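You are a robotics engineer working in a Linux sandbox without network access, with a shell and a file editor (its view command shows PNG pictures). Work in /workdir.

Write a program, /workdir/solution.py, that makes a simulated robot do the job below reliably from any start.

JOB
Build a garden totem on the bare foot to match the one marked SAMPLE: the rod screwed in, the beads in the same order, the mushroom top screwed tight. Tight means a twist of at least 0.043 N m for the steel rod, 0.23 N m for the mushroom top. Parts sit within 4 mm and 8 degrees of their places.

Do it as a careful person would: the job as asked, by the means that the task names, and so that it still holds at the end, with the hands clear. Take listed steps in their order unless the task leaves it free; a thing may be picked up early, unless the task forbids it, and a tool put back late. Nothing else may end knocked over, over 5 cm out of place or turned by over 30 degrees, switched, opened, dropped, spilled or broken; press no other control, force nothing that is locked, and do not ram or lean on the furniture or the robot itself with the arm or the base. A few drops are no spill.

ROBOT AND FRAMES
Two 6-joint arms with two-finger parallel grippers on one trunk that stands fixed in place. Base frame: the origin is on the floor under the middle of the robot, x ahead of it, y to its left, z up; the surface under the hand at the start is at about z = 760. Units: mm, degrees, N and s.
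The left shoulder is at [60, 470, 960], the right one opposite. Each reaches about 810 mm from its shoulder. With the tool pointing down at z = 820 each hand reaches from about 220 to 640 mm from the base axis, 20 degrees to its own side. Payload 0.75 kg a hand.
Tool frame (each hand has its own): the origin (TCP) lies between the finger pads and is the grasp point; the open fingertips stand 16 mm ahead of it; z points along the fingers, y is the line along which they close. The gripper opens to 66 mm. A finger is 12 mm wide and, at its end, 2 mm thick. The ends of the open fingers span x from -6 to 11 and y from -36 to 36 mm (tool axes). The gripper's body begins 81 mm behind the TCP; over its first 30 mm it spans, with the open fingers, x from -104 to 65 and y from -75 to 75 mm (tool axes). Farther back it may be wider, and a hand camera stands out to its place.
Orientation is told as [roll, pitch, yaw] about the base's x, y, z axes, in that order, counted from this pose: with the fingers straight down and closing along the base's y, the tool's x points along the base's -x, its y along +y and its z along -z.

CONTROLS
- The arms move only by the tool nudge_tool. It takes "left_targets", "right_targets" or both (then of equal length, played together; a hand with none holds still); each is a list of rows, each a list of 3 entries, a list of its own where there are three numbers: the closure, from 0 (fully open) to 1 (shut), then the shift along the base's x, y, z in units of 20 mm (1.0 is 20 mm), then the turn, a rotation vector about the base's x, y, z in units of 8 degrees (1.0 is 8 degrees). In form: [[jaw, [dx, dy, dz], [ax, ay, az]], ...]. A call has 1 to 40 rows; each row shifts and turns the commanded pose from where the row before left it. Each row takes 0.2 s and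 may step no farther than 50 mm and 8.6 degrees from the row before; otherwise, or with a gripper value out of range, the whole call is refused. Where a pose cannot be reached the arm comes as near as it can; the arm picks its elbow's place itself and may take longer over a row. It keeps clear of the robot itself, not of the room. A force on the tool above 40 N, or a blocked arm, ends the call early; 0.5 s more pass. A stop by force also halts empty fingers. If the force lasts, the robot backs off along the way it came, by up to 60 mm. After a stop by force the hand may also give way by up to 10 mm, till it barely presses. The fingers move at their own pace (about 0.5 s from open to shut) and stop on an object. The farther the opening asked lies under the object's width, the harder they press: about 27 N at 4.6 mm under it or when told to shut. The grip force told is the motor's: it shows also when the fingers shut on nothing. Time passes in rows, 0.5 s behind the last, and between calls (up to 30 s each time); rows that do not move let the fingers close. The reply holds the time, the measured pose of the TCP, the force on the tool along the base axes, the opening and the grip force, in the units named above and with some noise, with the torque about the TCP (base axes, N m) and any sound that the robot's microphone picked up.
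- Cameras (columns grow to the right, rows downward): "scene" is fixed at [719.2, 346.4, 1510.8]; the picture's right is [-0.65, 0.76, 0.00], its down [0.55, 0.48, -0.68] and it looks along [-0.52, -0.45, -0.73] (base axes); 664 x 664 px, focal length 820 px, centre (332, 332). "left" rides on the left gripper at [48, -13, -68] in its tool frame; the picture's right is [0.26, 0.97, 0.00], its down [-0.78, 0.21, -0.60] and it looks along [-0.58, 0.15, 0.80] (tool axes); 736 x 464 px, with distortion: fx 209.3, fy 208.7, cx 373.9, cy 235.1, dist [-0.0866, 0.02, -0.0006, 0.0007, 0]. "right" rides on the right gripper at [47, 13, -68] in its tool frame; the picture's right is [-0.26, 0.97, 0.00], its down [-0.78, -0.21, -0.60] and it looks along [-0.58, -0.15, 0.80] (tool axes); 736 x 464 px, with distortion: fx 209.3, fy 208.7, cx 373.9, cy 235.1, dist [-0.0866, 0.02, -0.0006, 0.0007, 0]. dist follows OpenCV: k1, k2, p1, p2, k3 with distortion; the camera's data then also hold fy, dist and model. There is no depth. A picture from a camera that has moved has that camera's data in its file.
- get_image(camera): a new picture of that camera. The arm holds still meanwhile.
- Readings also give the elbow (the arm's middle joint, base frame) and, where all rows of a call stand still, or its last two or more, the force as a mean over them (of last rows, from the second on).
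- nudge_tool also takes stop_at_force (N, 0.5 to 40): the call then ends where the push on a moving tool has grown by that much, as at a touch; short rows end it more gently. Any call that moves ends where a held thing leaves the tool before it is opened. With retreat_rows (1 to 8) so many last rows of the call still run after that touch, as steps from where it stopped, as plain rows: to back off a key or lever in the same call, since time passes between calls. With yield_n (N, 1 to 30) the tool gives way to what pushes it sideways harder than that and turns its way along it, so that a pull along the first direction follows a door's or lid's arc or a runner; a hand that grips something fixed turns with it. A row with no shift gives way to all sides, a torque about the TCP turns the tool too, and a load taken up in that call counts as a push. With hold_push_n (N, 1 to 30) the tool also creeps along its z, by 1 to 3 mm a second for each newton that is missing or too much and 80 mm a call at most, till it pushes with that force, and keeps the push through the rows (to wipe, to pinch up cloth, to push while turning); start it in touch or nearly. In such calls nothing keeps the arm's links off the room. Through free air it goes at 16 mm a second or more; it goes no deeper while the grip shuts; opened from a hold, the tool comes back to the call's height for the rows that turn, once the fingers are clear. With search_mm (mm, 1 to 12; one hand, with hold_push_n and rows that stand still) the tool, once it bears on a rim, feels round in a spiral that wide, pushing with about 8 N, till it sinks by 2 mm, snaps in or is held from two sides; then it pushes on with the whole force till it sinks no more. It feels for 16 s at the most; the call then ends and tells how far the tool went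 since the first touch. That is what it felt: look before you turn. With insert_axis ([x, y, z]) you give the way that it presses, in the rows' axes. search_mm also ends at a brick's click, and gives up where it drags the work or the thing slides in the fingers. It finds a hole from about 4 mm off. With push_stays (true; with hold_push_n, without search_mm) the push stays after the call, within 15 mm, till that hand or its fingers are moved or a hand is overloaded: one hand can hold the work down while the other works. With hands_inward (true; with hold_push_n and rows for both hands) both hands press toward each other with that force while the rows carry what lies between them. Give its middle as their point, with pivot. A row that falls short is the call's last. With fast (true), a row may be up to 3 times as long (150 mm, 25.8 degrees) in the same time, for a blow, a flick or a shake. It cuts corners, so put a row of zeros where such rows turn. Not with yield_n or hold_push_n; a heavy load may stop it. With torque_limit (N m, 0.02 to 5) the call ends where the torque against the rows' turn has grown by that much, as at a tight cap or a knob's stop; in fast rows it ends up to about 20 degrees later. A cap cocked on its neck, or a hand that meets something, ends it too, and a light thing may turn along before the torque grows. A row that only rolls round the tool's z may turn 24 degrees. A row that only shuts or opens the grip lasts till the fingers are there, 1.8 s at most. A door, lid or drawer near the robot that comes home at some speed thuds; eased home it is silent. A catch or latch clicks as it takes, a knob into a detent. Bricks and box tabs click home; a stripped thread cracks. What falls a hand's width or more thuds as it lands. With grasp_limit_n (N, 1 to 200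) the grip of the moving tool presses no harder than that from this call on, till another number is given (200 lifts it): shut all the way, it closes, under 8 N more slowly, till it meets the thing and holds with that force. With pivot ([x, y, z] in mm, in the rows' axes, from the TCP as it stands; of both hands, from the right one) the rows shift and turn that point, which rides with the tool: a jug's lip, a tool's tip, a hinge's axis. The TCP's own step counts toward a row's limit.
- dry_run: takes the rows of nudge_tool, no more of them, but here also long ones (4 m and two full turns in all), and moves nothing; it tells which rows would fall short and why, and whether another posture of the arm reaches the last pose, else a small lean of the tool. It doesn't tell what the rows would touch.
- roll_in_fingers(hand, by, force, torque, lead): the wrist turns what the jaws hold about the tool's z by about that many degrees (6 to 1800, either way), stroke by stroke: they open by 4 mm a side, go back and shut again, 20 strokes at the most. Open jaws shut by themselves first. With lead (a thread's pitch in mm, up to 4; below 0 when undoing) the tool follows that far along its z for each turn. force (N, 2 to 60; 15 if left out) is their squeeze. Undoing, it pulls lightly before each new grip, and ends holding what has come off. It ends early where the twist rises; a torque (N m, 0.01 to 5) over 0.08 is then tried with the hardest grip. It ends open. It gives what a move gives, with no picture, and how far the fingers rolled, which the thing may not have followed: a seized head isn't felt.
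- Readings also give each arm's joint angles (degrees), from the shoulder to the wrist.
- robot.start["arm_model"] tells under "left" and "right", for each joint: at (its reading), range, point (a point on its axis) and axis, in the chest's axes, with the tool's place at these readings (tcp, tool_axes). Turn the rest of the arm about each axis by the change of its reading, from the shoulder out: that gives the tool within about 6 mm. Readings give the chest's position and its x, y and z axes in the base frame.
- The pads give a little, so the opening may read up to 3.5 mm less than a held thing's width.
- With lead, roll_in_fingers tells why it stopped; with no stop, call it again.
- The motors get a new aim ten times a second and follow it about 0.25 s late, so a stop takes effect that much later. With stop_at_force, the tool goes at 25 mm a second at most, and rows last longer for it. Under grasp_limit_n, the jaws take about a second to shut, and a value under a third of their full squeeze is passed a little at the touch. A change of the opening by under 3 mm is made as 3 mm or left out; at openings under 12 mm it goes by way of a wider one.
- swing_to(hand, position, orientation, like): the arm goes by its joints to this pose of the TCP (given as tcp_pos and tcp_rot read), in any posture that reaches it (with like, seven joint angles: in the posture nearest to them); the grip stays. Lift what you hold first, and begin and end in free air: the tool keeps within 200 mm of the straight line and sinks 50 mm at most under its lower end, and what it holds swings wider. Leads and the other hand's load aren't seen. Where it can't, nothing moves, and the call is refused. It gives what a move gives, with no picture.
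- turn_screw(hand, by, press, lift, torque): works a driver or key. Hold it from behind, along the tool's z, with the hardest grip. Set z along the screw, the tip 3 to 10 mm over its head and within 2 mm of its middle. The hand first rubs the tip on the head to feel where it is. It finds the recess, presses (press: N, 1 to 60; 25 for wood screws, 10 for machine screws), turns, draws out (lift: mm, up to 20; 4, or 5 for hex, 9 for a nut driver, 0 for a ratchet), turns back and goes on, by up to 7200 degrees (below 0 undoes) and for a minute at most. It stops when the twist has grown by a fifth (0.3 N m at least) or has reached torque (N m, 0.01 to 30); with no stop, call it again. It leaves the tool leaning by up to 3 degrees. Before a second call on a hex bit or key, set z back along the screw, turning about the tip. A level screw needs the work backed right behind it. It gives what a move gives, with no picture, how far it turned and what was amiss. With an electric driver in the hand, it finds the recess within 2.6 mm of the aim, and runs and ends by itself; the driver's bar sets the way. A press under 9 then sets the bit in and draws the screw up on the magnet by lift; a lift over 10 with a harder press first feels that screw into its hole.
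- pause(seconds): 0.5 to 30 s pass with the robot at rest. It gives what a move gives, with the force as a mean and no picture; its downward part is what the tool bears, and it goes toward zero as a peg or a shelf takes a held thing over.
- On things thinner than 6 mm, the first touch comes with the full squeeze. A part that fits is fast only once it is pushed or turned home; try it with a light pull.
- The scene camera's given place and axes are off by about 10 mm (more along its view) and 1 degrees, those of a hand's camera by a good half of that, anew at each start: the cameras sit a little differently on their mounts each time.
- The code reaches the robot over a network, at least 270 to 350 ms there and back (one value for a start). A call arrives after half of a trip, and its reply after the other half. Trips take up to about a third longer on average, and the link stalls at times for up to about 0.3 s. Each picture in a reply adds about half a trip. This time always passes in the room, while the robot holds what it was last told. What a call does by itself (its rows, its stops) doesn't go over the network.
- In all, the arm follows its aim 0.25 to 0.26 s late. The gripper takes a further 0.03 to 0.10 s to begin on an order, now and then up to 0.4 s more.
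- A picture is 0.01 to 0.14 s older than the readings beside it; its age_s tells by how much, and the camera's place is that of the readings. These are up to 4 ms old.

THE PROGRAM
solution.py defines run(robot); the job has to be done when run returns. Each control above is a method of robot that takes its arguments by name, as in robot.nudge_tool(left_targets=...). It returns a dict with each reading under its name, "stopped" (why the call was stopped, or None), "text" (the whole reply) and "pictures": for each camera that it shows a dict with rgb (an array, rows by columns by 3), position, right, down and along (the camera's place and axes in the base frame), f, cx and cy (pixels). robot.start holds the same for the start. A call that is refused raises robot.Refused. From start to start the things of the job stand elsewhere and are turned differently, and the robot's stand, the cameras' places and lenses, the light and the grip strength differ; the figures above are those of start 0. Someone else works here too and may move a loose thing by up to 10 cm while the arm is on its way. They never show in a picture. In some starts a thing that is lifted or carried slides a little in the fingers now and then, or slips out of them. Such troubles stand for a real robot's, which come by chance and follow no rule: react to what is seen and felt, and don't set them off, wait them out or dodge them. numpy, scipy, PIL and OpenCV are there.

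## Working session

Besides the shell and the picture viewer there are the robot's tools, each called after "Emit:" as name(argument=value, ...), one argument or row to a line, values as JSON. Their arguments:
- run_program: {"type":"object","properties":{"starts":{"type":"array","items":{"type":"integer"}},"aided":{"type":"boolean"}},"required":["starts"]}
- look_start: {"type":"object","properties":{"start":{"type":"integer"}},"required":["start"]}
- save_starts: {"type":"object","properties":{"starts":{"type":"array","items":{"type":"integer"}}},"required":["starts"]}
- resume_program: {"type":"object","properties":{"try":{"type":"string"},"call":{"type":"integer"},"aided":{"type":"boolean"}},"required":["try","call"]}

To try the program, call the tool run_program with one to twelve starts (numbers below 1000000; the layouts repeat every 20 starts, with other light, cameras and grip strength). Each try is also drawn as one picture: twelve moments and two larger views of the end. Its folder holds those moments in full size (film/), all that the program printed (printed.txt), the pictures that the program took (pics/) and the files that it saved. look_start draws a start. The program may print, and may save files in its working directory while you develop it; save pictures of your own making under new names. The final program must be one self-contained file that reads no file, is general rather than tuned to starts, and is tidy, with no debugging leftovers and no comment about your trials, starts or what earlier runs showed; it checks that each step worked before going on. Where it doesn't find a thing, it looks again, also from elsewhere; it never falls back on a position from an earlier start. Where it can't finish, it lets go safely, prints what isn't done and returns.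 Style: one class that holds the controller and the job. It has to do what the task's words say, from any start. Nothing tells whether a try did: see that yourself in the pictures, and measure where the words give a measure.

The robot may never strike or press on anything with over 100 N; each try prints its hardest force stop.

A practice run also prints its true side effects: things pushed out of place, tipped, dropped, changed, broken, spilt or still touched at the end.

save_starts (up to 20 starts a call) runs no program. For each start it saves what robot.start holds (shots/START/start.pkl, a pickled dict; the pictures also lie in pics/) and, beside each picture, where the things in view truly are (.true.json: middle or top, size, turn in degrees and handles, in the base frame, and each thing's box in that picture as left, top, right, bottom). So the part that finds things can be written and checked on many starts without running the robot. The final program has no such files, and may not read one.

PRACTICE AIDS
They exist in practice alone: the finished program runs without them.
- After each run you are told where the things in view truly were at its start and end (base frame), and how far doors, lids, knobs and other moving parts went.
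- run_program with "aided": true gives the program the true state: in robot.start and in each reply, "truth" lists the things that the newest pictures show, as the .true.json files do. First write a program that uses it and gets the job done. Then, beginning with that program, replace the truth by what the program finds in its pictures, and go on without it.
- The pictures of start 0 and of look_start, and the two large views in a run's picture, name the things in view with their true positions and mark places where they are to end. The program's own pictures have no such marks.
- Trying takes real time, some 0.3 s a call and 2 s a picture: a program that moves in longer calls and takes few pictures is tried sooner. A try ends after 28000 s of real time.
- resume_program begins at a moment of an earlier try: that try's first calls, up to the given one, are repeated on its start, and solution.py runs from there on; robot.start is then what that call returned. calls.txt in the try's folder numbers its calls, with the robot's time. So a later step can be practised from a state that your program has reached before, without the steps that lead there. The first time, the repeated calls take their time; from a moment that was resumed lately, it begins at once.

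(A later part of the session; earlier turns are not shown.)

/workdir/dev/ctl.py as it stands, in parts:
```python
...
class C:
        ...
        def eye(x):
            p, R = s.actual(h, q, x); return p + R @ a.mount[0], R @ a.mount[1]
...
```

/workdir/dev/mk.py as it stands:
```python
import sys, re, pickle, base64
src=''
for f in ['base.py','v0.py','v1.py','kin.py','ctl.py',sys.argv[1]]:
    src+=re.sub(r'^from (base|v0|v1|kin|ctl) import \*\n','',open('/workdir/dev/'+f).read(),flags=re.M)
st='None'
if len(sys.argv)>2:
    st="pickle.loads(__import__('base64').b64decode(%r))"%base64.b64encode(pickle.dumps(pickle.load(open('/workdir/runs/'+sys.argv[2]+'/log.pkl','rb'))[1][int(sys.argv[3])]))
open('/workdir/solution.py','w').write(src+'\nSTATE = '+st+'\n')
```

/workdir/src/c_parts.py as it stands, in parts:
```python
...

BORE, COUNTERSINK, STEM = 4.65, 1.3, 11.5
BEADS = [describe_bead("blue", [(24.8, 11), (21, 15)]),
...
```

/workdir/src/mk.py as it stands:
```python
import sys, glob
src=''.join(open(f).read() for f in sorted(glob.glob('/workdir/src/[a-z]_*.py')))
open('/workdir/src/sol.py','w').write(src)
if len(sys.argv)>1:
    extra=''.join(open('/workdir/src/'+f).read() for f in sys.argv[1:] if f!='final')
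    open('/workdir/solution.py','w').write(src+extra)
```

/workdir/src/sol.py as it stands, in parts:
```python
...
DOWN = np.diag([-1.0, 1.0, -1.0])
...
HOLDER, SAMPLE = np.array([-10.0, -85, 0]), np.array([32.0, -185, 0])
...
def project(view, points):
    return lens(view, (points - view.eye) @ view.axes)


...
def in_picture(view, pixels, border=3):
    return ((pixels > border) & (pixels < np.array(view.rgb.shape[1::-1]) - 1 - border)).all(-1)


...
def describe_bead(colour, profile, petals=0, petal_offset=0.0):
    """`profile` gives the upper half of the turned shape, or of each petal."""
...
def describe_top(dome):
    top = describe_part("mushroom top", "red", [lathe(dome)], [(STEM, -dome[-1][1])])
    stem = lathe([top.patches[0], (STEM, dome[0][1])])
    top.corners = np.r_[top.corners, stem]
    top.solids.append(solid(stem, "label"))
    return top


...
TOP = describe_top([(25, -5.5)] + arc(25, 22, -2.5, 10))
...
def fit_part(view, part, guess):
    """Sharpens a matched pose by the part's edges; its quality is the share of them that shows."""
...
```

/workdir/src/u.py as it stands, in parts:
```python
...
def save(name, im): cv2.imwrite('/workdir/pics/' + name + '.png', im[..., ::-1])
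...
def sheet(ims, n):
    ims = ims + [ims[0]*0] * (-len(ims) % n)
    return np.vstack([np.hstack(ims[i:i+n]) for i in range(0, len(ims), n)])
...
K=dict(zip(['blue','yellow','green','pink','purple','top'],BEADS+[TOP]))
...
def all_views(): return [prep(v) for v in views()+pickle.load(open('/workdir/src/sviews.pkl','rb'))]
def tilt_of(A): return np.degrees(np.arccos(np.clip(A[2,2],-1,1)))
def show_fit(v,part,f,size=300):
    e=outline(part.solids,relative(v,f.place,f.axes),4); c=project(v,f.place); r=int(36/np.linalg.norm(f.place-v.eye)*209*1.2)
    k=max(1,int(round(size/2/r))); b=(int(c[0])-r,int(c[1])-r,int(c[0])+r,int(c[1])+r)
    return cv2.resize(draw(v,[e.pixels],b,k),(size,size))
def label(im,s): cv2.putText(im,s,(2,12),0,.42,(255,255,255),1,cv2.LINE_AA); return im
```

View /workdir/pics/a.png

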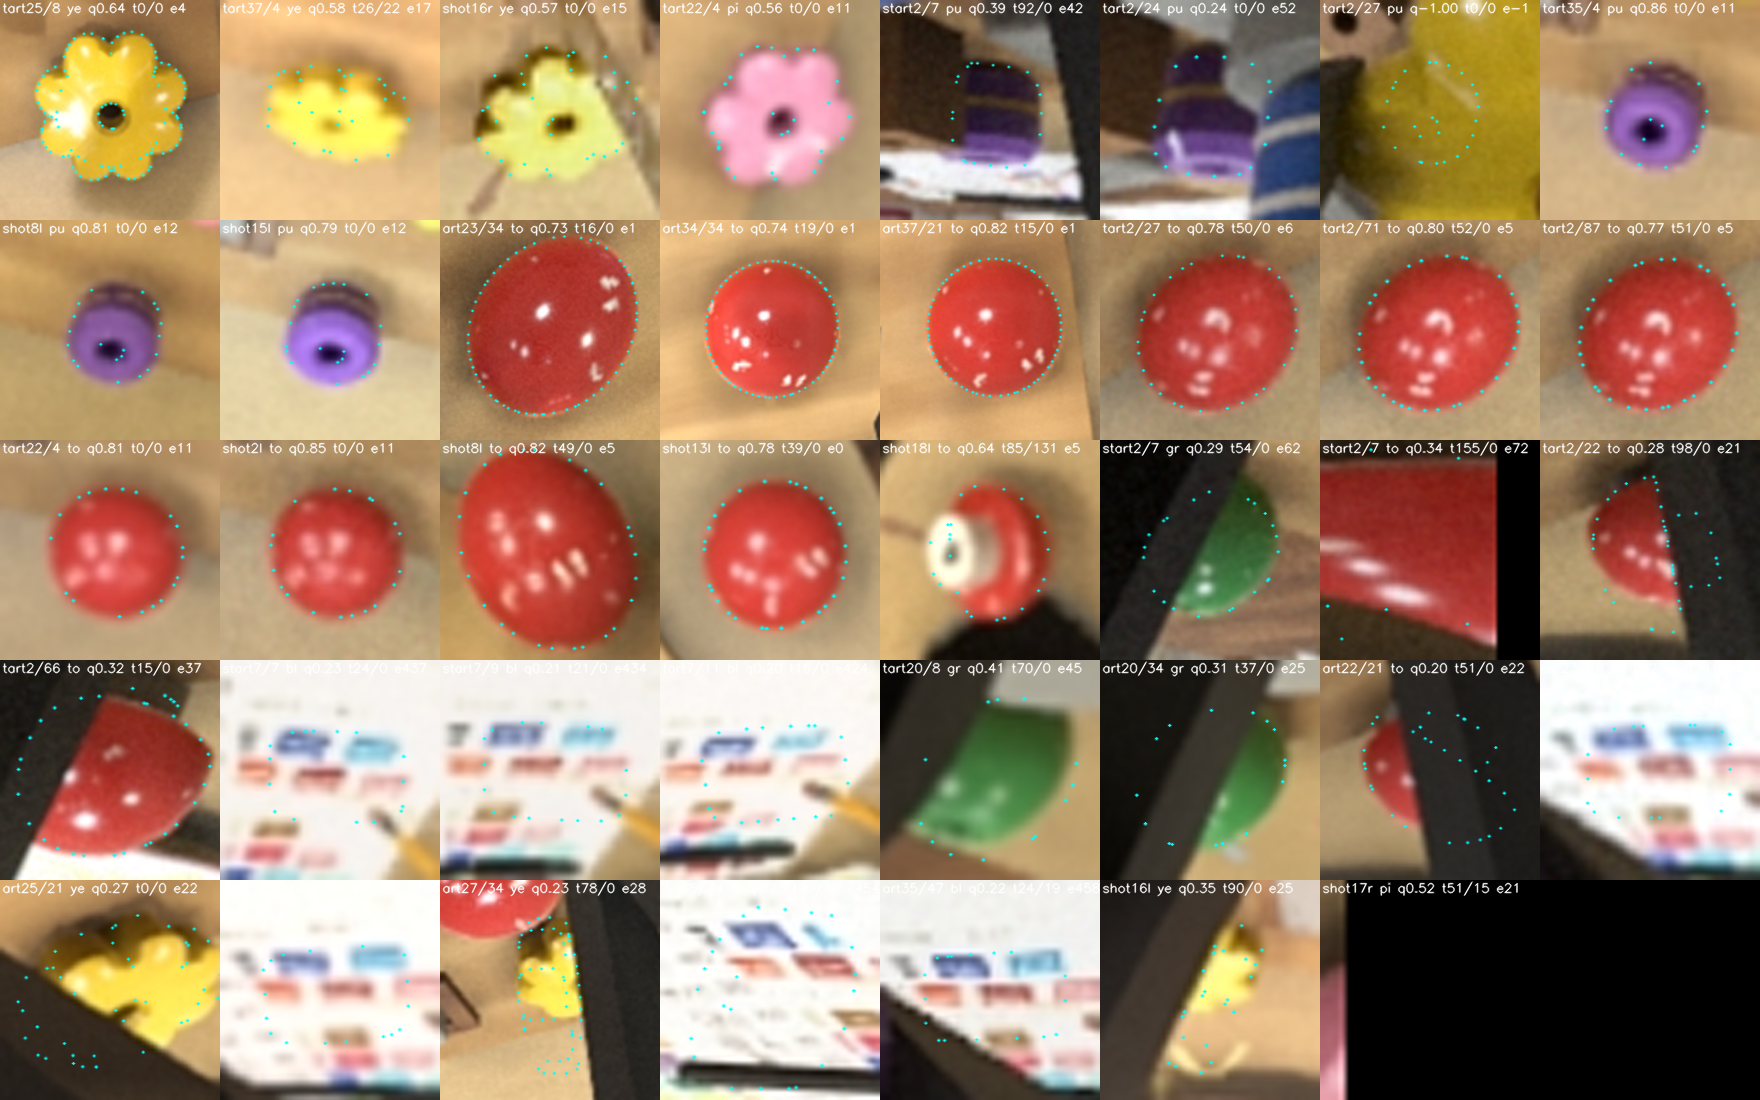

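```bash
cd /workdir/src; cat > t6.py <<'E'
from u import *
V={v.tag[4:]:v for v in all_views()}
ims=[]
for t in ('start7/11','start7/13','start7/16','start7/18'):
    v=V.get(t) or V[[k for k in V if k.startswith('start7')][len(ims)+3]]
    f=fit_part(v,TOP,Record(place=SAMPLE+Z*172.5,axes=np.eye(3),spread=np.r_[1,1,1,.003,.003,.1],state=np.zeros(6)))
    ims.append(label(show_fit(v,TOP,f,450),'%s %s %.2f'%(v.tag,(f.place-SAMPLE).round(1),f.quality)))
for t in ('start2/101','start2/104','start2/109','start2/114','start24/46','start29/33','start32/33','start37/33'):
    v=V[t]; p,R=v.tool; A=np.eye(3) if v.parts['top'].tilt<5 else R@DOWN
    f=fit_part(v,TOP,Record(place=v.parts['top'].p,axes=A,spread=np.r_[1,1,.5,.01,.01,.1],state=np.zeros(6)))
    v.rgb=(v.rgb/255)**.6*255
    ims.append(label(show_fit(v,TOP,f,450),'%s %s %.2f t%.0f'%(t,(f.place-v.parts['top'].p).round(1),f.quality,tilt_of(f.axes))))
save('a',sheet(ims,4))
E
python3 t6.py
```

```text
(no output)
```

View /workdir/pics/a.png

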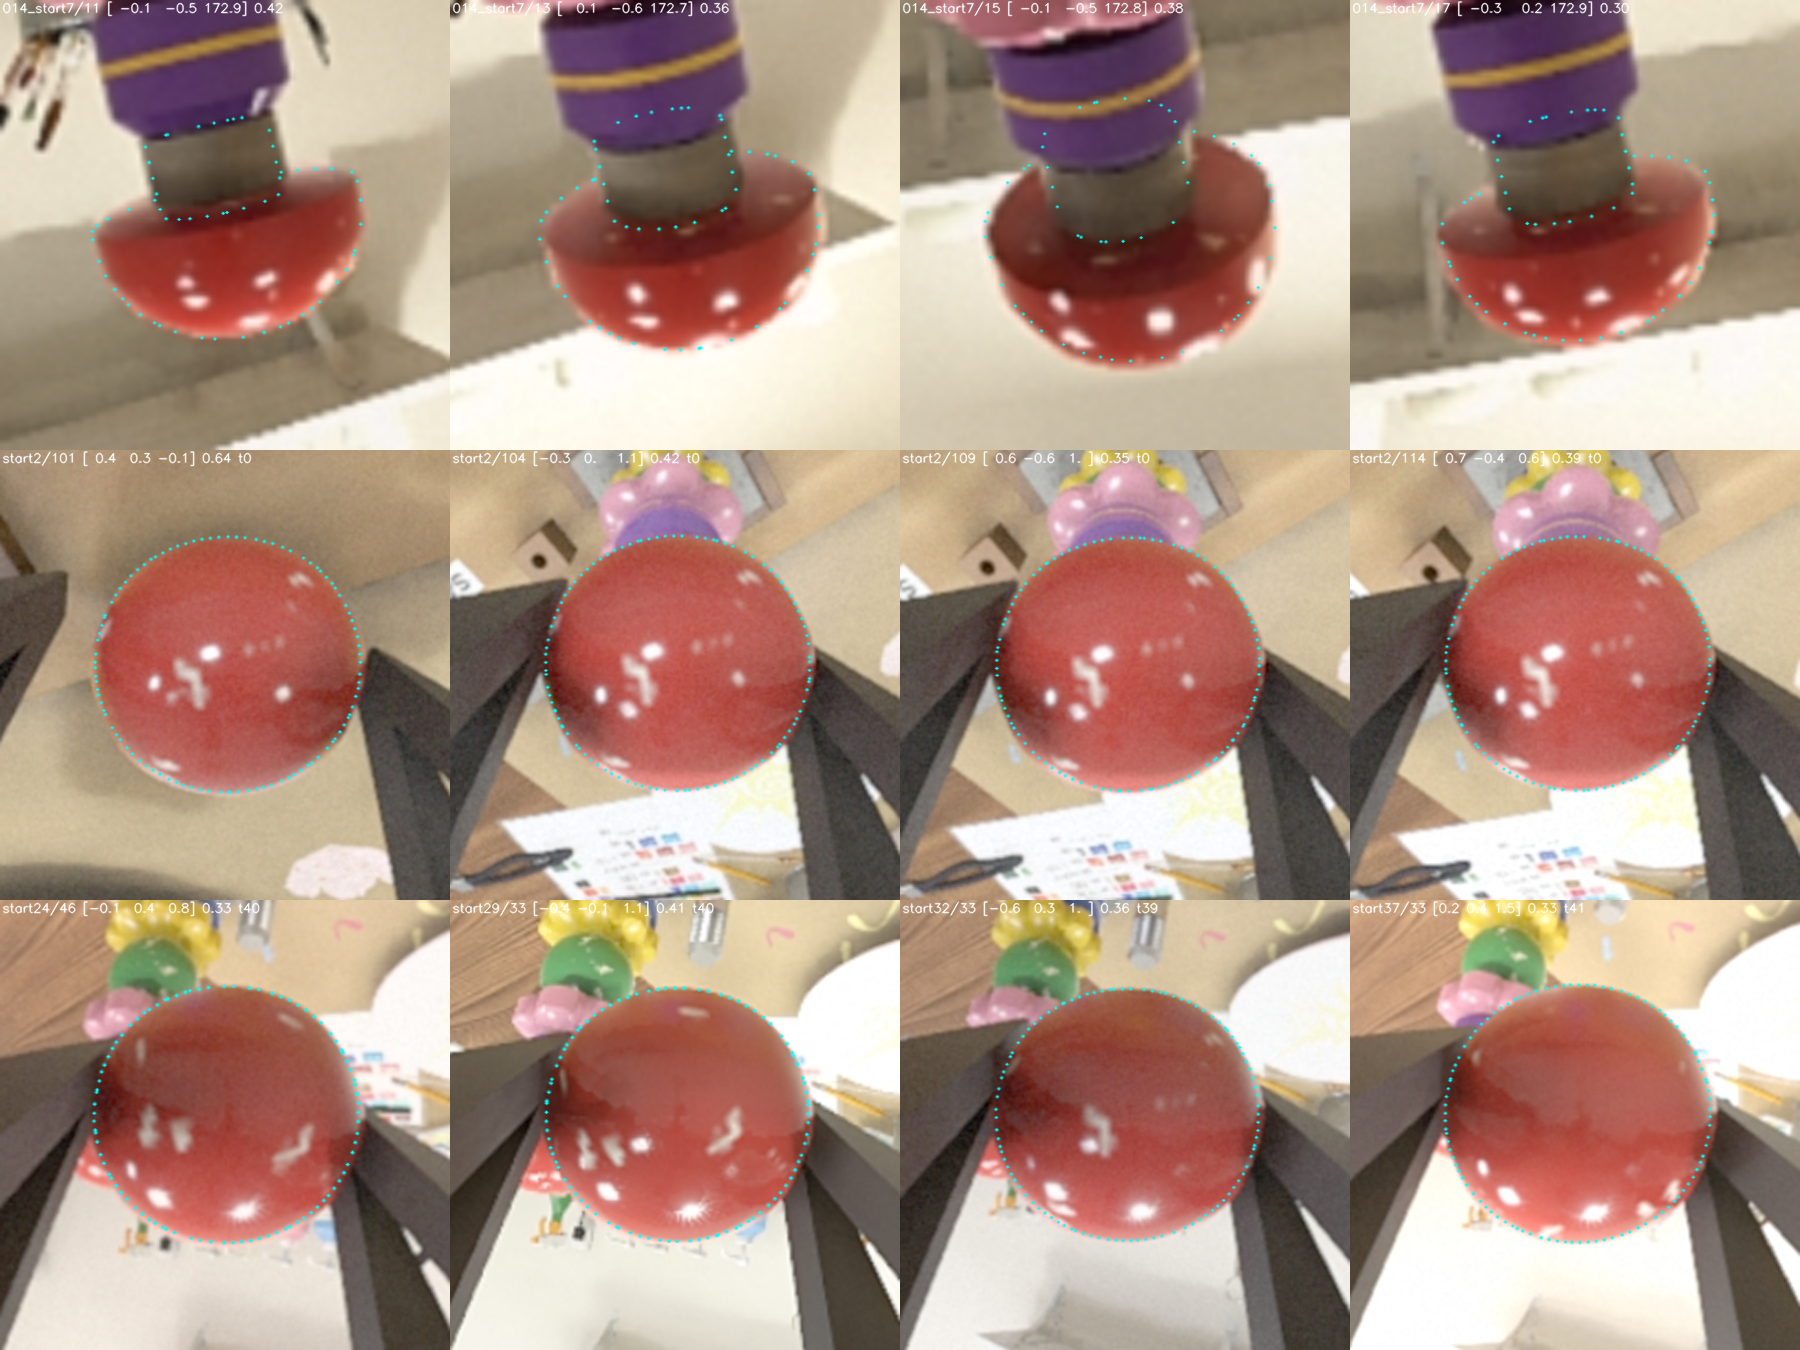

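```bash
cd /workdir/src; cat > t8.py <<'E'
from u import *
import sys, sol
V=all_views()
def ell(a,b,l,n,steps=10): return [(a*abs(np.cos(t))**(2/n),l+b*np.sin(t)**(2/n)) for t in np.linspace(0,np.pi/2,steps+1)]
M={'green':(lambda p:describe_bead('green',[(r,min(z,18)) for r,z in ell(p[0],p[1],0,p[2]/5)[:9]]),[20.8,20.8,10],93),
 'top':(lambda p:describe_top([(p[0],p[1])]+ell(p[0],19.5-p[2],p[2],p[3]/5)),[25.3,-5.5,-1.5,10],172.5)}
for k in sys.argv[1:]:
    mk,p,zs=M[k]; p=np.array(p,float); L=[]
    for v in V:
        t=v.parts.get(k)
        if v.tag.startswith('014') and np.linalg.norm(v.eye-SAMPLE-Z*zs)<200: L.append((v,Record(place=SAMPLE+Z*zs,axes=np.eye(3),spread=np.r_[.5,.5,.7,.003,.003,.1],state=np.zeros(6))))
        if t is None or not in_picture(v,project(v,t.p),40) or np.linalg.norm(t.p-v.eye)>145 or (t.p[2]>25 and np.linalg.norm(t.p-v.eye)>95) or 1<t.tilt<30: continue
        z=t.p[2] if t.p[2]>25 else (K[k].height/2 if t.p[2]>K[k].height/2-3 else K[k].height/2-10)
        L.append((v,Record(place=np.r_[t.p[:2],z],axes=np.eye(3) if t.tilt<5 else v.tool[1]@DOWN,spread=np.r_[1,1,.4,.005,.005,.1],state=np.zeros(6))))
    def score(p): part=mk(p); return np.mean([fit_part(v,part,g).quality for v,g in L])
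    x=p; best=score(x); print(k,len(L),best)
    for step in (1,.5,.5,.25,.25,.12):
        for i in range(len(x)):
            for sg in (1,-1):
                while True:
                    y=x.copy(); y[i]+=sg*step; s=score(y)
                    if s>best+1e-4: x,best=y,s
                    else: break
    print(k,x,best,flush=True)
E
export OMP_NUM_THREADS=1; (python3 t8.py top > o1.txt &  python3 t8.py green > o2.txt; wait); cat o1.txt o2.txt
```

```text
top 24 0.4841916360371916
top [24.8  -5.   -1.   10.24] 0.517372977442255
green 12 0.3876016329135617
green [20.55 20.8  10.  ] 0.40173411540035814
```

```bash
cd /workdir/src; sed -i 's/^TOP = describe_top.*/TOP = describe_top([(24.9, -5.2)] + arc(24.9, 20.3, -0.8, 10))/; s/STEM = 4.65, 1.3, 11.5/STEM = 4.65, 1.3, 12.0/' c_parts.py; python3 mk.py; ls ../runs/010_start2/pics/*.png ../runs/010_start7/pics/*.png | tr '\n' ' '; cat > t2.py <<'E'
from u import *
fs=sorted(glob.glob('/workdir/runs/010_start2/pics/*left.png'))[2:]; gs=sorted(glob.glob('/workdir/runs/010_start7/pics/*left.png'))[2:]
fs=fs[:5]+fs[-1:]+gs[:5]+gs[-1:]
save('a',sheet([cv2.resize(cv2.imread(f)[...,::-1][0:330,260:460],None,fx=1.6,fy=1.6,interpolation=cv2.INTER_CUBIC) for f in fs],6))
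E
python3 t2.py
```

```text
../runs/010_start2/pics/000_left.png ../runs/010_start2/pics/000_right.png ../runs/010_start2/pics/000_scene.png ../runs/010_start2/pics/005_left.png ../runs/010_start2/pics/008_left.png ../runs/010_start2/pics/011_left.png ../runs/010_start2/pics/013_left.png ../runs/010_start2/pics/018_left.png ../runs/010_start2/pics/023_left.png ../runs/010_start2/pics/028_left.png ../runs/010_start2/pics/033_left.png ../runs/010_start2/pics/037_left.png ../runs/010_start2/pics/041_left.png ../runs/010_start2/pics/121_left.png ../runs/010_start7/pics/000_left.png ../runs/010_start7/pics/000_right.png ../runs/010_start7/pics/000_scene.png ../runs/010_start7/pics/005_left.png ../runs/010_start7/pics/009_left.png ../runs/010_start7/pics/011_left.png ../runs/010_start7/pics/016_left.png ../runs/010_start7/pics/021_left.png ../runs/010_start7/pics/023_left.png ../runs/010_start7/pics/031_left.png ../runs/010_start7/pics/035_left.png ../runs/010_start7/pics/039_left.png ../runs/010_start7/pics/043_left.png ../runs/010_start7/pics/217_left.png 
```

View /workdir/pics/a.png

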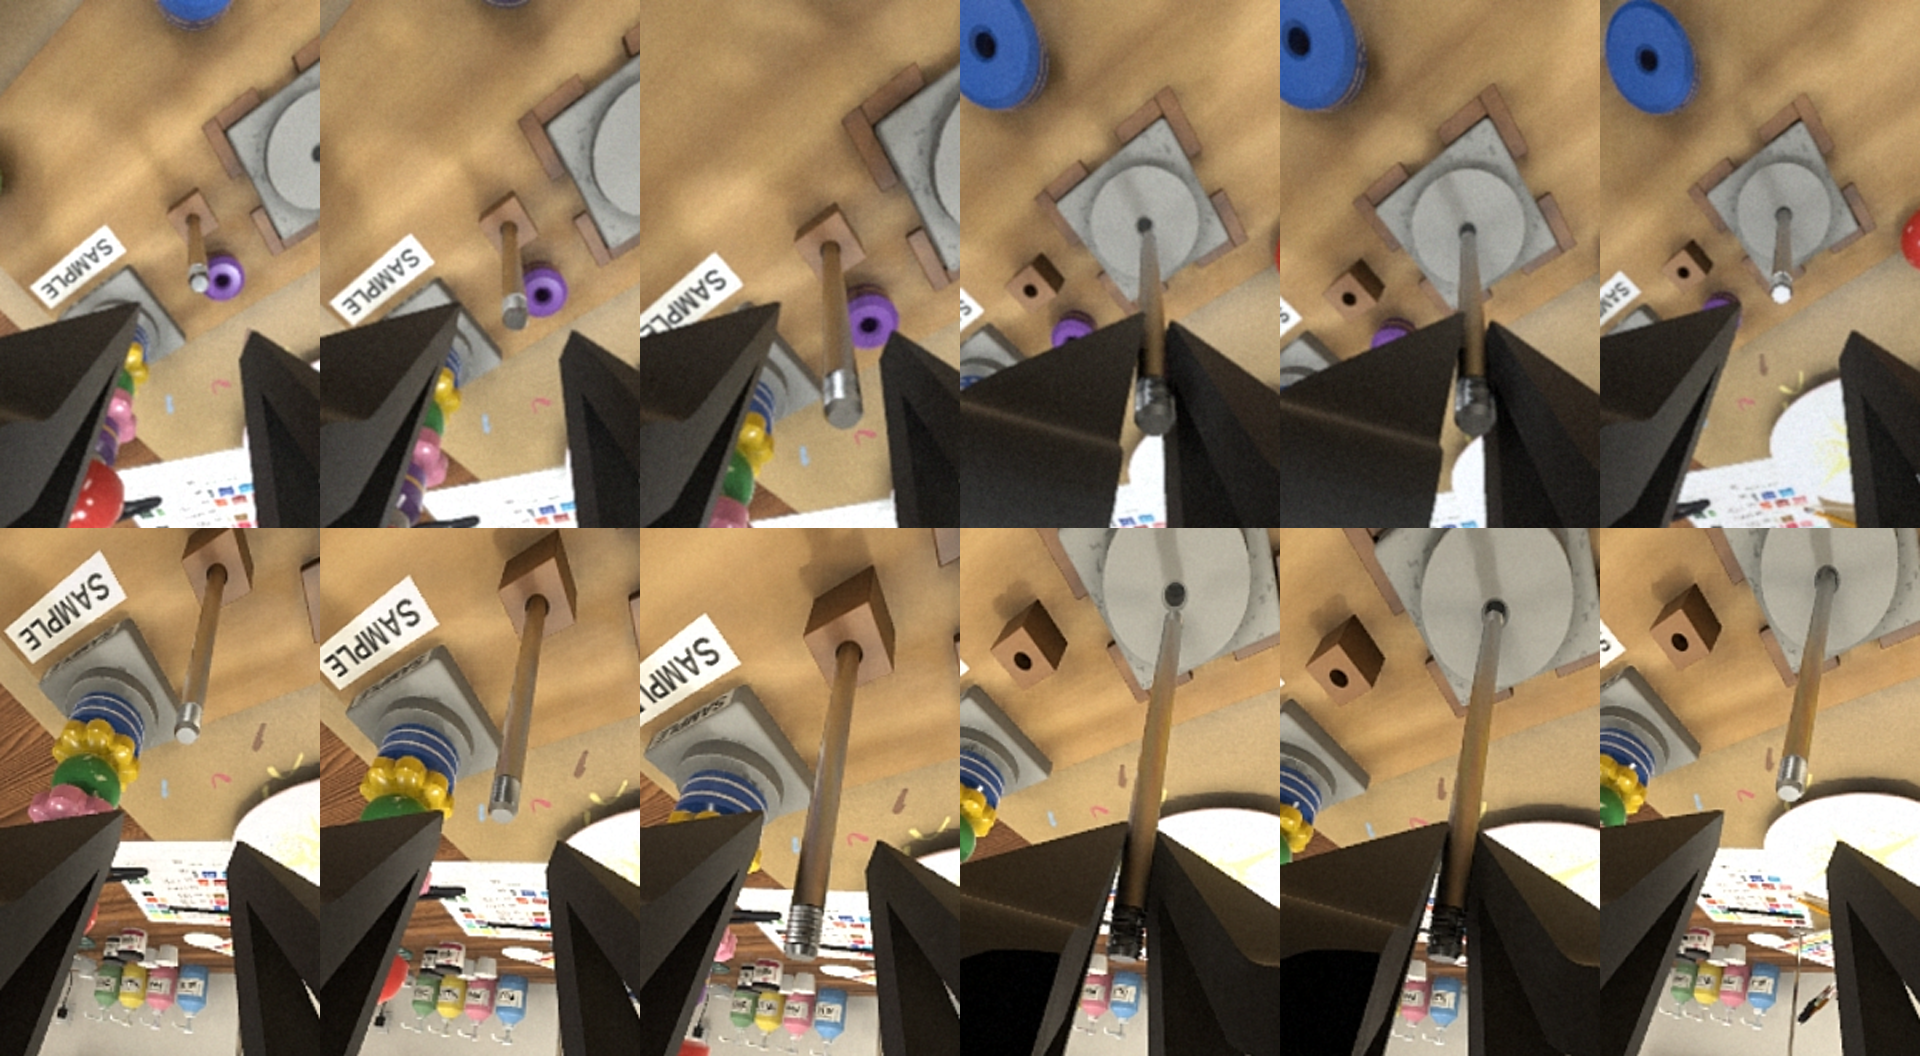

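```bash
cd /workdir/runs; for r in 010_start2 010_start7; do grep -E "rod|stroke|go " $r/printed.txt | cut -c1-200 | sed -n '5,19p'; grep stroke $r/printed.txt | cut -c1-200 | tail -4; done; tail -14 011_start2/printed.txt | cut -c1-200; head -40 012_start2/printed.txt | cut -c1-200; tail -3 010_start7/calls.txt; tail -3 010_start2/calls.txt
```

```text
     12 steel rod [364.0, 14.0, 842.0] yaw -90.0 tilt 1 [770.0, 915.0]
13 go [ 0.6 -0.4  1.  -0.  -0.  -0.1]  p [365.7  13.9 946. ] z [-0.  0. -1.] F [0.5, -0.6, -4.6] T [-0.25, -0.05, 0.01] w 6.8 27.5 
     13 steel rod [365.0, 14.0, 891.0] yaw -90.0 tilt 1 [819.0, 963.0]
14 go [-1.2 -0.9  0.1 -0.2  0.  -0. ]  p [377.5  99.3 946.9] z [ 0.001  0.003 -1.   ] F [10.0, -12.8, 0.5] T [0.14, 0.2, 0.02] w 6.8 27.5 
     15 steel rod [377.0, 100.0, 893.0] yaw -90.0 tilt 1 [821.0, 965.0]
18 go [-0.5 -0.6  1.5 -0.   0.   0.1] [1.2, 1.9, 0.6] p [376.   98.5 935.7] z [ 0.    -0.006 -1.   ] F [5.9, -6.5, -0.6] T [0.08, 0.17, 0.0] w 6.8 26.7 
     19 steel rod [375.0, 100.0, 881.0] yaw -91.0 tilt 1 [808.0, 953.0]
20 go [-0.3 -0.1 -2.9  0.2  0.2  0.1]  p [376.6  98.5 923.9] z [ 0.004 -0.003 -1.   ] F [1.4, -1.1, 10.5] T [0.23, 0.29, -0.02] w 6.8 26.6 
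     20 steel rod [375.0, 100.0, 869.0] yaw -90.0 tilt 0 [797.0, 941.0]
25 stroke 0 turn 242 [376. 100. 869.] 0 foot [376. 100. 785.] -90.0 0 e [-2.7 -1.2 -0.6  0.3  0.6 -0.1] Fz 0.9 Tz 0.01 g 6.8 26.6 
31 stroke 1 turn 241 [375. 100. 868.] 0 foot [375. 100. 785.] -91.0 0 e [-1.3 -0.8 -1.4  0.3  0.4 -0.1] Fz 0.3 Tz -0.04 g 6.8 27.5 
36 stroke 2 turn 241 [375. 100. 867.] 0 foot [375. 100. 785.] -91.0 0 e [ 0.5  0.2 -1.8  0.4  0.2  0.2] Fz 0.5 Tz 0.02 g 6.8 27.7 
40 stroke 3 turn 240 [376.  99. 866.] 0 foot [376.  99. 785.] -91.0 0 e [ 0.3  0.4 -2.   0.3  0.1 -0. ] Fz 2.6 Tz 0.05 g 6.8 26.7 
44 stroke 4 turn 240 [376.  99. 865.] 0 foot [376.  99. 785.] -90.0 0 e [ 0.5  0.8 -2.1  0.5  0.  -0.2] Fz 0.7 Tz 0.05 g 6.8 27.6 
48 stroke 5 turn 240 [376.  99. 864.] 0 foot [376.  99. 785.] -91.0 0 e [ 1.1  0.7 -2.4  0.5  0.1 -0. ] Fz -0.1 Tz 0.08 g 6.8 26.9 
76 stroke 12 turn 1 [376. 100. 862.] 0 foot [375. 100. 785.] -91.0 0 e [ 0.7 -0.2 -3.6  0.4  0.3 -0. ] Fz -0.6 Tz 0.05 g 6.8 27.3 
80 stroke 13 turn 1 [375. 100. 862.] 0 foot [375. 100. 785.] -91.0 0 e [ 0.  -0.5 -4.1  0.4  0.3 -0. ] Fz 1.4 Tz 0.08 g 6.8 26.5 
84 stroke 14 turn 0 [376. 100. 862.] 0 foot [375. 100. 785.] -91.0 0 e [ 0.5 -0.2 -4.6  0.6  0.1  0.4] Fz 1.9 Tz 0.05 g 6.8 26.6 
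88 stroke 15 turn 1 [375. 100. 862.] 0 foot [375. 100. 785.] -91.0 0 e [ 0.1 -0.3 -4.9  0.6  0.1  0.2] Fz -0.5 Tz 0.08 g 6.8 27.3 
     14 steel rod [515.0, -35.0, 842.0] yaw -90.0 tilt 0 [770.0, 915.0]
15 go [-0.1 -1.2  2.6 -0.3 -0.1  0. ]  p [513.8 -32.6 944.5] z [ 0.369 -0.33  -0.869] F [-11.2, 14.2, -3.1] T [-0.09, -0.12, 0.0] w 6.7 32.7 
     15 steel rod [515.0, -34.0, 889.0] yaw -90.0 tilt 0 [817.0, 961.0]
16 go [-1.2 -1.4  1.5 -0.2 -0.1  0.1]  p [524.9  52.6 945.5] z [ 0.37  -0.332 -0.868] F [12.5, -11.4, -0.5] T [0.17, 0.1, 0.02] w 6.7 33.3 
     17 steel rod [526.0, 51.0, 890.0] yaw -90.0 tilt 0 [818.0, 963.0]
18 go [-0.2 -0.1  2.2 -0.2 -0.1  0.1] [1.1] p [523.8  51.3 932.9] z [ 0.369 -0.332 -0.868] F [1.3, -1.3, 3.7] T [0.1, 0.16, 0.01] w 6.7 33.2 
     21 steel rod [525.0, 50.0, 881.0] yaw -90.0 tilt 0 [809.0, 954.0]
22 go [-1.4  1.2 -3.4  0.2  0.5  0.1]  p [525.1  49.9 924.5] z [ 0.378 -0.339 -0.862] F [2.8, -1.4, 11.6] T [0.14, 0.24, 0.02] w 6.7 33.1 
     22 steel rod [526.0, 49.0, 870.0] yaw -90.0 tilt 0 [797.0, 942.0]
27 stroke 0 turn 98 [526.  49. 869.] 0 foot [526.  49. 785.] -90.0 0 e [-0.2 -0.1  2.8 -0.1  0.2 -0.3] Fz 0.0 Tz 0.06 g 6.6 32.9 
33 stroke 1 turn 95 [526.  49. 869.] 0 foot [526.  49. 785.] -90.0 0 e [ 0.  -0.3  3.1 -0.1  0.3 -0. ] Fz 0.0 Tz 0.1 g 6.7 33.0 
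38 stroke 2 turn 94 [526.  49. 868.] 0 foot [526.  49. 785.] -90.0 0 e [-0.5  1.2  0.1  0.2  0.4  0. ] Fz 0.3 Tz 0.1 g 6.7 33.2 
42 stroke 3 turn 91 [526.  49. 868.] 0 foot [526.  49. 785.] -90.0 0 e [-0.3  1.5 -0.5  0.2  0.3  0.1] Fz 0.7 Tz 0.09 g 6.7 33.0 
46 stroke 4 turn 91 [526.  48. 868.] 0 foot [526.  49. 785.] -90.0 0 e [-0.6  2.4 -0.6  0.   0.3  0.2] Fz 0.3 Tz 0.09 g 6.7 32.6 
50 stroke 5 turn 91 [526.  48. 868.] 0 foot [526.  49. 785.] -90.0 0 e [-0.6  2.7 -1.8  0.2  0.3 -0.2] Fz 0.8 Tz 0.09 g 6.7 33.1 
158 stroke 32 turn 0 [526.  49. 862.] 0 foot [525.  48. 785.] -90.0 0 e [  0.2  19.  -10.9   1.8   1.4  -0.4] Fz -0.8 Tz 0.13 g 1.0 32.8 
162 stroke 33 turn 0 [525.  49. 862.] 1 foot [525.  48. 786.] -90.0 1 e [  0.2  19.2 -11.8   2.1   1.7   0. ] Fz -0.7 Tz 0.11 g 1.0 33.3 
166 stroke 34 turn 0 [525.  48. 862.] 0 foot [525.  48. 785.] -90.0 0 e [  0.2  20.  -12.4   2.2   2.1  -0.4] Fz 0.1 Tz 0.15 g 1.0 33.3 
170 stroke 35 turn 0 [526.  49. 862.] 0 foot [526.  49. 785.] -90.0 0 e [  0.5  20.6 -15.6   2.5   2.4  -0.1] Fz 0.0 Tz 0.01 g 0.0 24.7 stopped in row 26 (left hand): the held thing left the tool; the
109 look left corr [ 0.3  0.1 -0.3] [ 0.   0.1 -0. ] w 0.33 dq [ 0.36  0.54 -0.8   0.3   1.87 -1.91] q [-50.  26.  71.  -0.  81.   2.]
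     109 mushroom top [375.0, 100.0, 960.0] yaw 62.0 tilt 0 [941.0, 980.0]
     109 mushroom top [375.0, 100.0, 960.0] yaw 62.0 tilt 0 [941.0, 980.0]
     109 bare totem foot [375.0, 100.0, 785.0] yaw -91.0 tilt 0 [770.0, 800.0]
110 go [ 0.   0.1 -0.8  0.1 -0.1  0.3]  p [376.3  98.4 959.8] z [-0.001 -0.002 -1.   ] F [1.8, -1.3, 3.0] T [0.13, 0.22, 0.01] w 48.6 26.8 
     110 mushroom top [375.0, 100.0, 957.0] yaw 61.0 tilt 0 [937.0, 977.0]
111 go [-0.5 -0.6  1.9 -0.3 -0.1 -0.2]  p [376.8  99.1 953.1] z [-0.001  0.006 -1.   ] F [1.7, -1.0, 3.2] T [0.16, 0.24, 0.01] w 48.6 27.0 
     111 mushroom top [376.0, 100.0, 951.0] yaw 62.0 tilt 0 [931.0, 970.0]
112 go [ 0.8 -0.2  1.5 -0.1 -0.3  0.1]  p [375.5  98.6 949.5] z [-0.005  0.002 -1.   ] F [6.8, -9.8, -2.6] T [0.19, 0.04, 0.02] w 48.6 27.3 
     112 mushroom top [375.0, 100.0, 947.0] yaw 61.0 tilt 0 [927.0, 966.0]
113 go [-0.2  0.2 -2.1  0.3  0.2 -0.2]  p [376.5  98.3 949.1] z [ 0.004 -0.006 -1.   ] F [4.3, -4.2, 4.1] T [-0.03, 0.15, 0.0] w 48.6 27.1 
     113 mushroom top [375.0, 100.0, 947.0] yaw 62.0 tilt 0 [927.0, 966.0]
114 look left corr [0.1 0.  0.1] [ 0.   0.1 -0. ] w 0.32 dq [ 0.38  0.58 -0.86  0.27  1.93 -1.87] q [-50.  26.  74.  -0.  78.   1.]
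     115 mushroom top [375.0, 100.0, 947.0] yaw 62.0 tilt 0 [927.0, 966.0]
6 8 turn 0 [770.0, 809.0] 0 foot [375. 100. 785.] -91.0 0 board -90.0 az 0.2 Fz 2.4 Tz -0.01 g 0.0 0.1 
10 8 turn 0 [770.0, 809.0] 0 foot [375. 100. 785.] -91.0 0 board -90.0 az 0.5 Fz 0.2 Tz 0.07 g 6.1 20.0 
11 8 turn 0 [770.0, 809.0] 0 foot [375. 100. 785.] -91.0 0 board -90.0 az 0.2 Fz 3.0 Tz 0.04 g 6.5 20.2 
12 8 turn 0 [770.0, 809.0] 0 foot [375. 100. 785.] -91.0 0 board -90.0 az 0.4 Fz 4.8 Tz 0.04 g 6.5 20.5 
16 12 turn 0 [770.0, 809.0] 0 foot [375. 100. 785.] -91.0 0 board -90.0 az 0.4 Fz 3.5 Tz -0.02 g 0.0 4.5 
17 12 turn 0 [770.0, 809.0] 0 foot [375. 100. 785.] -91.0 0 board -90.0 az 0.3 Fz 4.0 Tz 0.07 g 0.0 4.9 
18 12 turn 0 [770.0, 809.0] 0 foot [375. 100. 785.] -91.0 0 board -90.0 az 0.1 Fz 4.2 Tz 0.06 g 0.0 5.3 
   # 22 ['stopped in row 4 (left hand): the held thing left the tool; the commanded pose is now the measured one']
22 18 turn 0 [770.0, 809.0] 0 foot [375. 100. 785.] -91.0 0 board -90.0 az 10.2 Fz 0.3 Tz -0.01 g 0.0 2.1 stopped in row 4 (left hand): the held thing left the tool; the commanded pose is now the meas
28 200 turn 0 [770.0, 809.0] 0 foot [375. 100. 785.] -91.0 0 board -90.0 az 0.4 Fz 1.0 Tz 0.07 g 6.1 26.9 
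32 200 turn 0 [770.0, 809.0] 0 foot [375. 100. 785.] -91.0 0 board -90.0 az -0.1 Fz 1.4 Tz 0.02 g 0.0 21.0 
36 200 turn 0 [770.0, 809.0] 0 foot [375. 100. 785.] -91.0 0 board -90.0 az -0.0 Fz 0.3 Tz 0.07 g 6.1 26.9 
   # 40 ['stopped in row 1 (left hand): the held thing left the tool; the commanded pose is now the measured one']
40 200 turn 0 [770.0, 809.0] 0 foot [376. 100. 785.] -91.0 0 board -90.0 az 14.7 Fz 1.2 Tz -0.04 g 0.0 19.3 stopped in row 1 (left hand): the held thing left the tool; the commanded pose is now the me
43 grip p [376.4 101.7 952. ] z [ 0.003 -0.009 -1.   ] F [1.7, -2.7, -0.6] T [0.12, 0.05, -0.02] w 65.9 0.1 
44 go [-0.7 -0.6 -1.8 -0.   0.1 -0.1]  p [ 375.7  100.6 1001.8] z [ 0.002  0.    -1.   ] F [1.8, -2.9, -1.4] T [0.03, 0.15, -0.01] w 65.9 0.0 
45 look left corr [ 0.4 -0.1 -0.4] [-0.1  0.  -0. ] w 0.4 dq [ 0.41  0.63 -0.87  0.23  1.85 -1.82] q [-50.  25.  66.  -0.  87.   2.]
173 567.9 s nudge_tool
174 570.4 s nudge_tool
175 570.7 s get_image
89 254.5 s nudge_tool
90 259.2 s nudge_tool
91 259.6 s get_image
```

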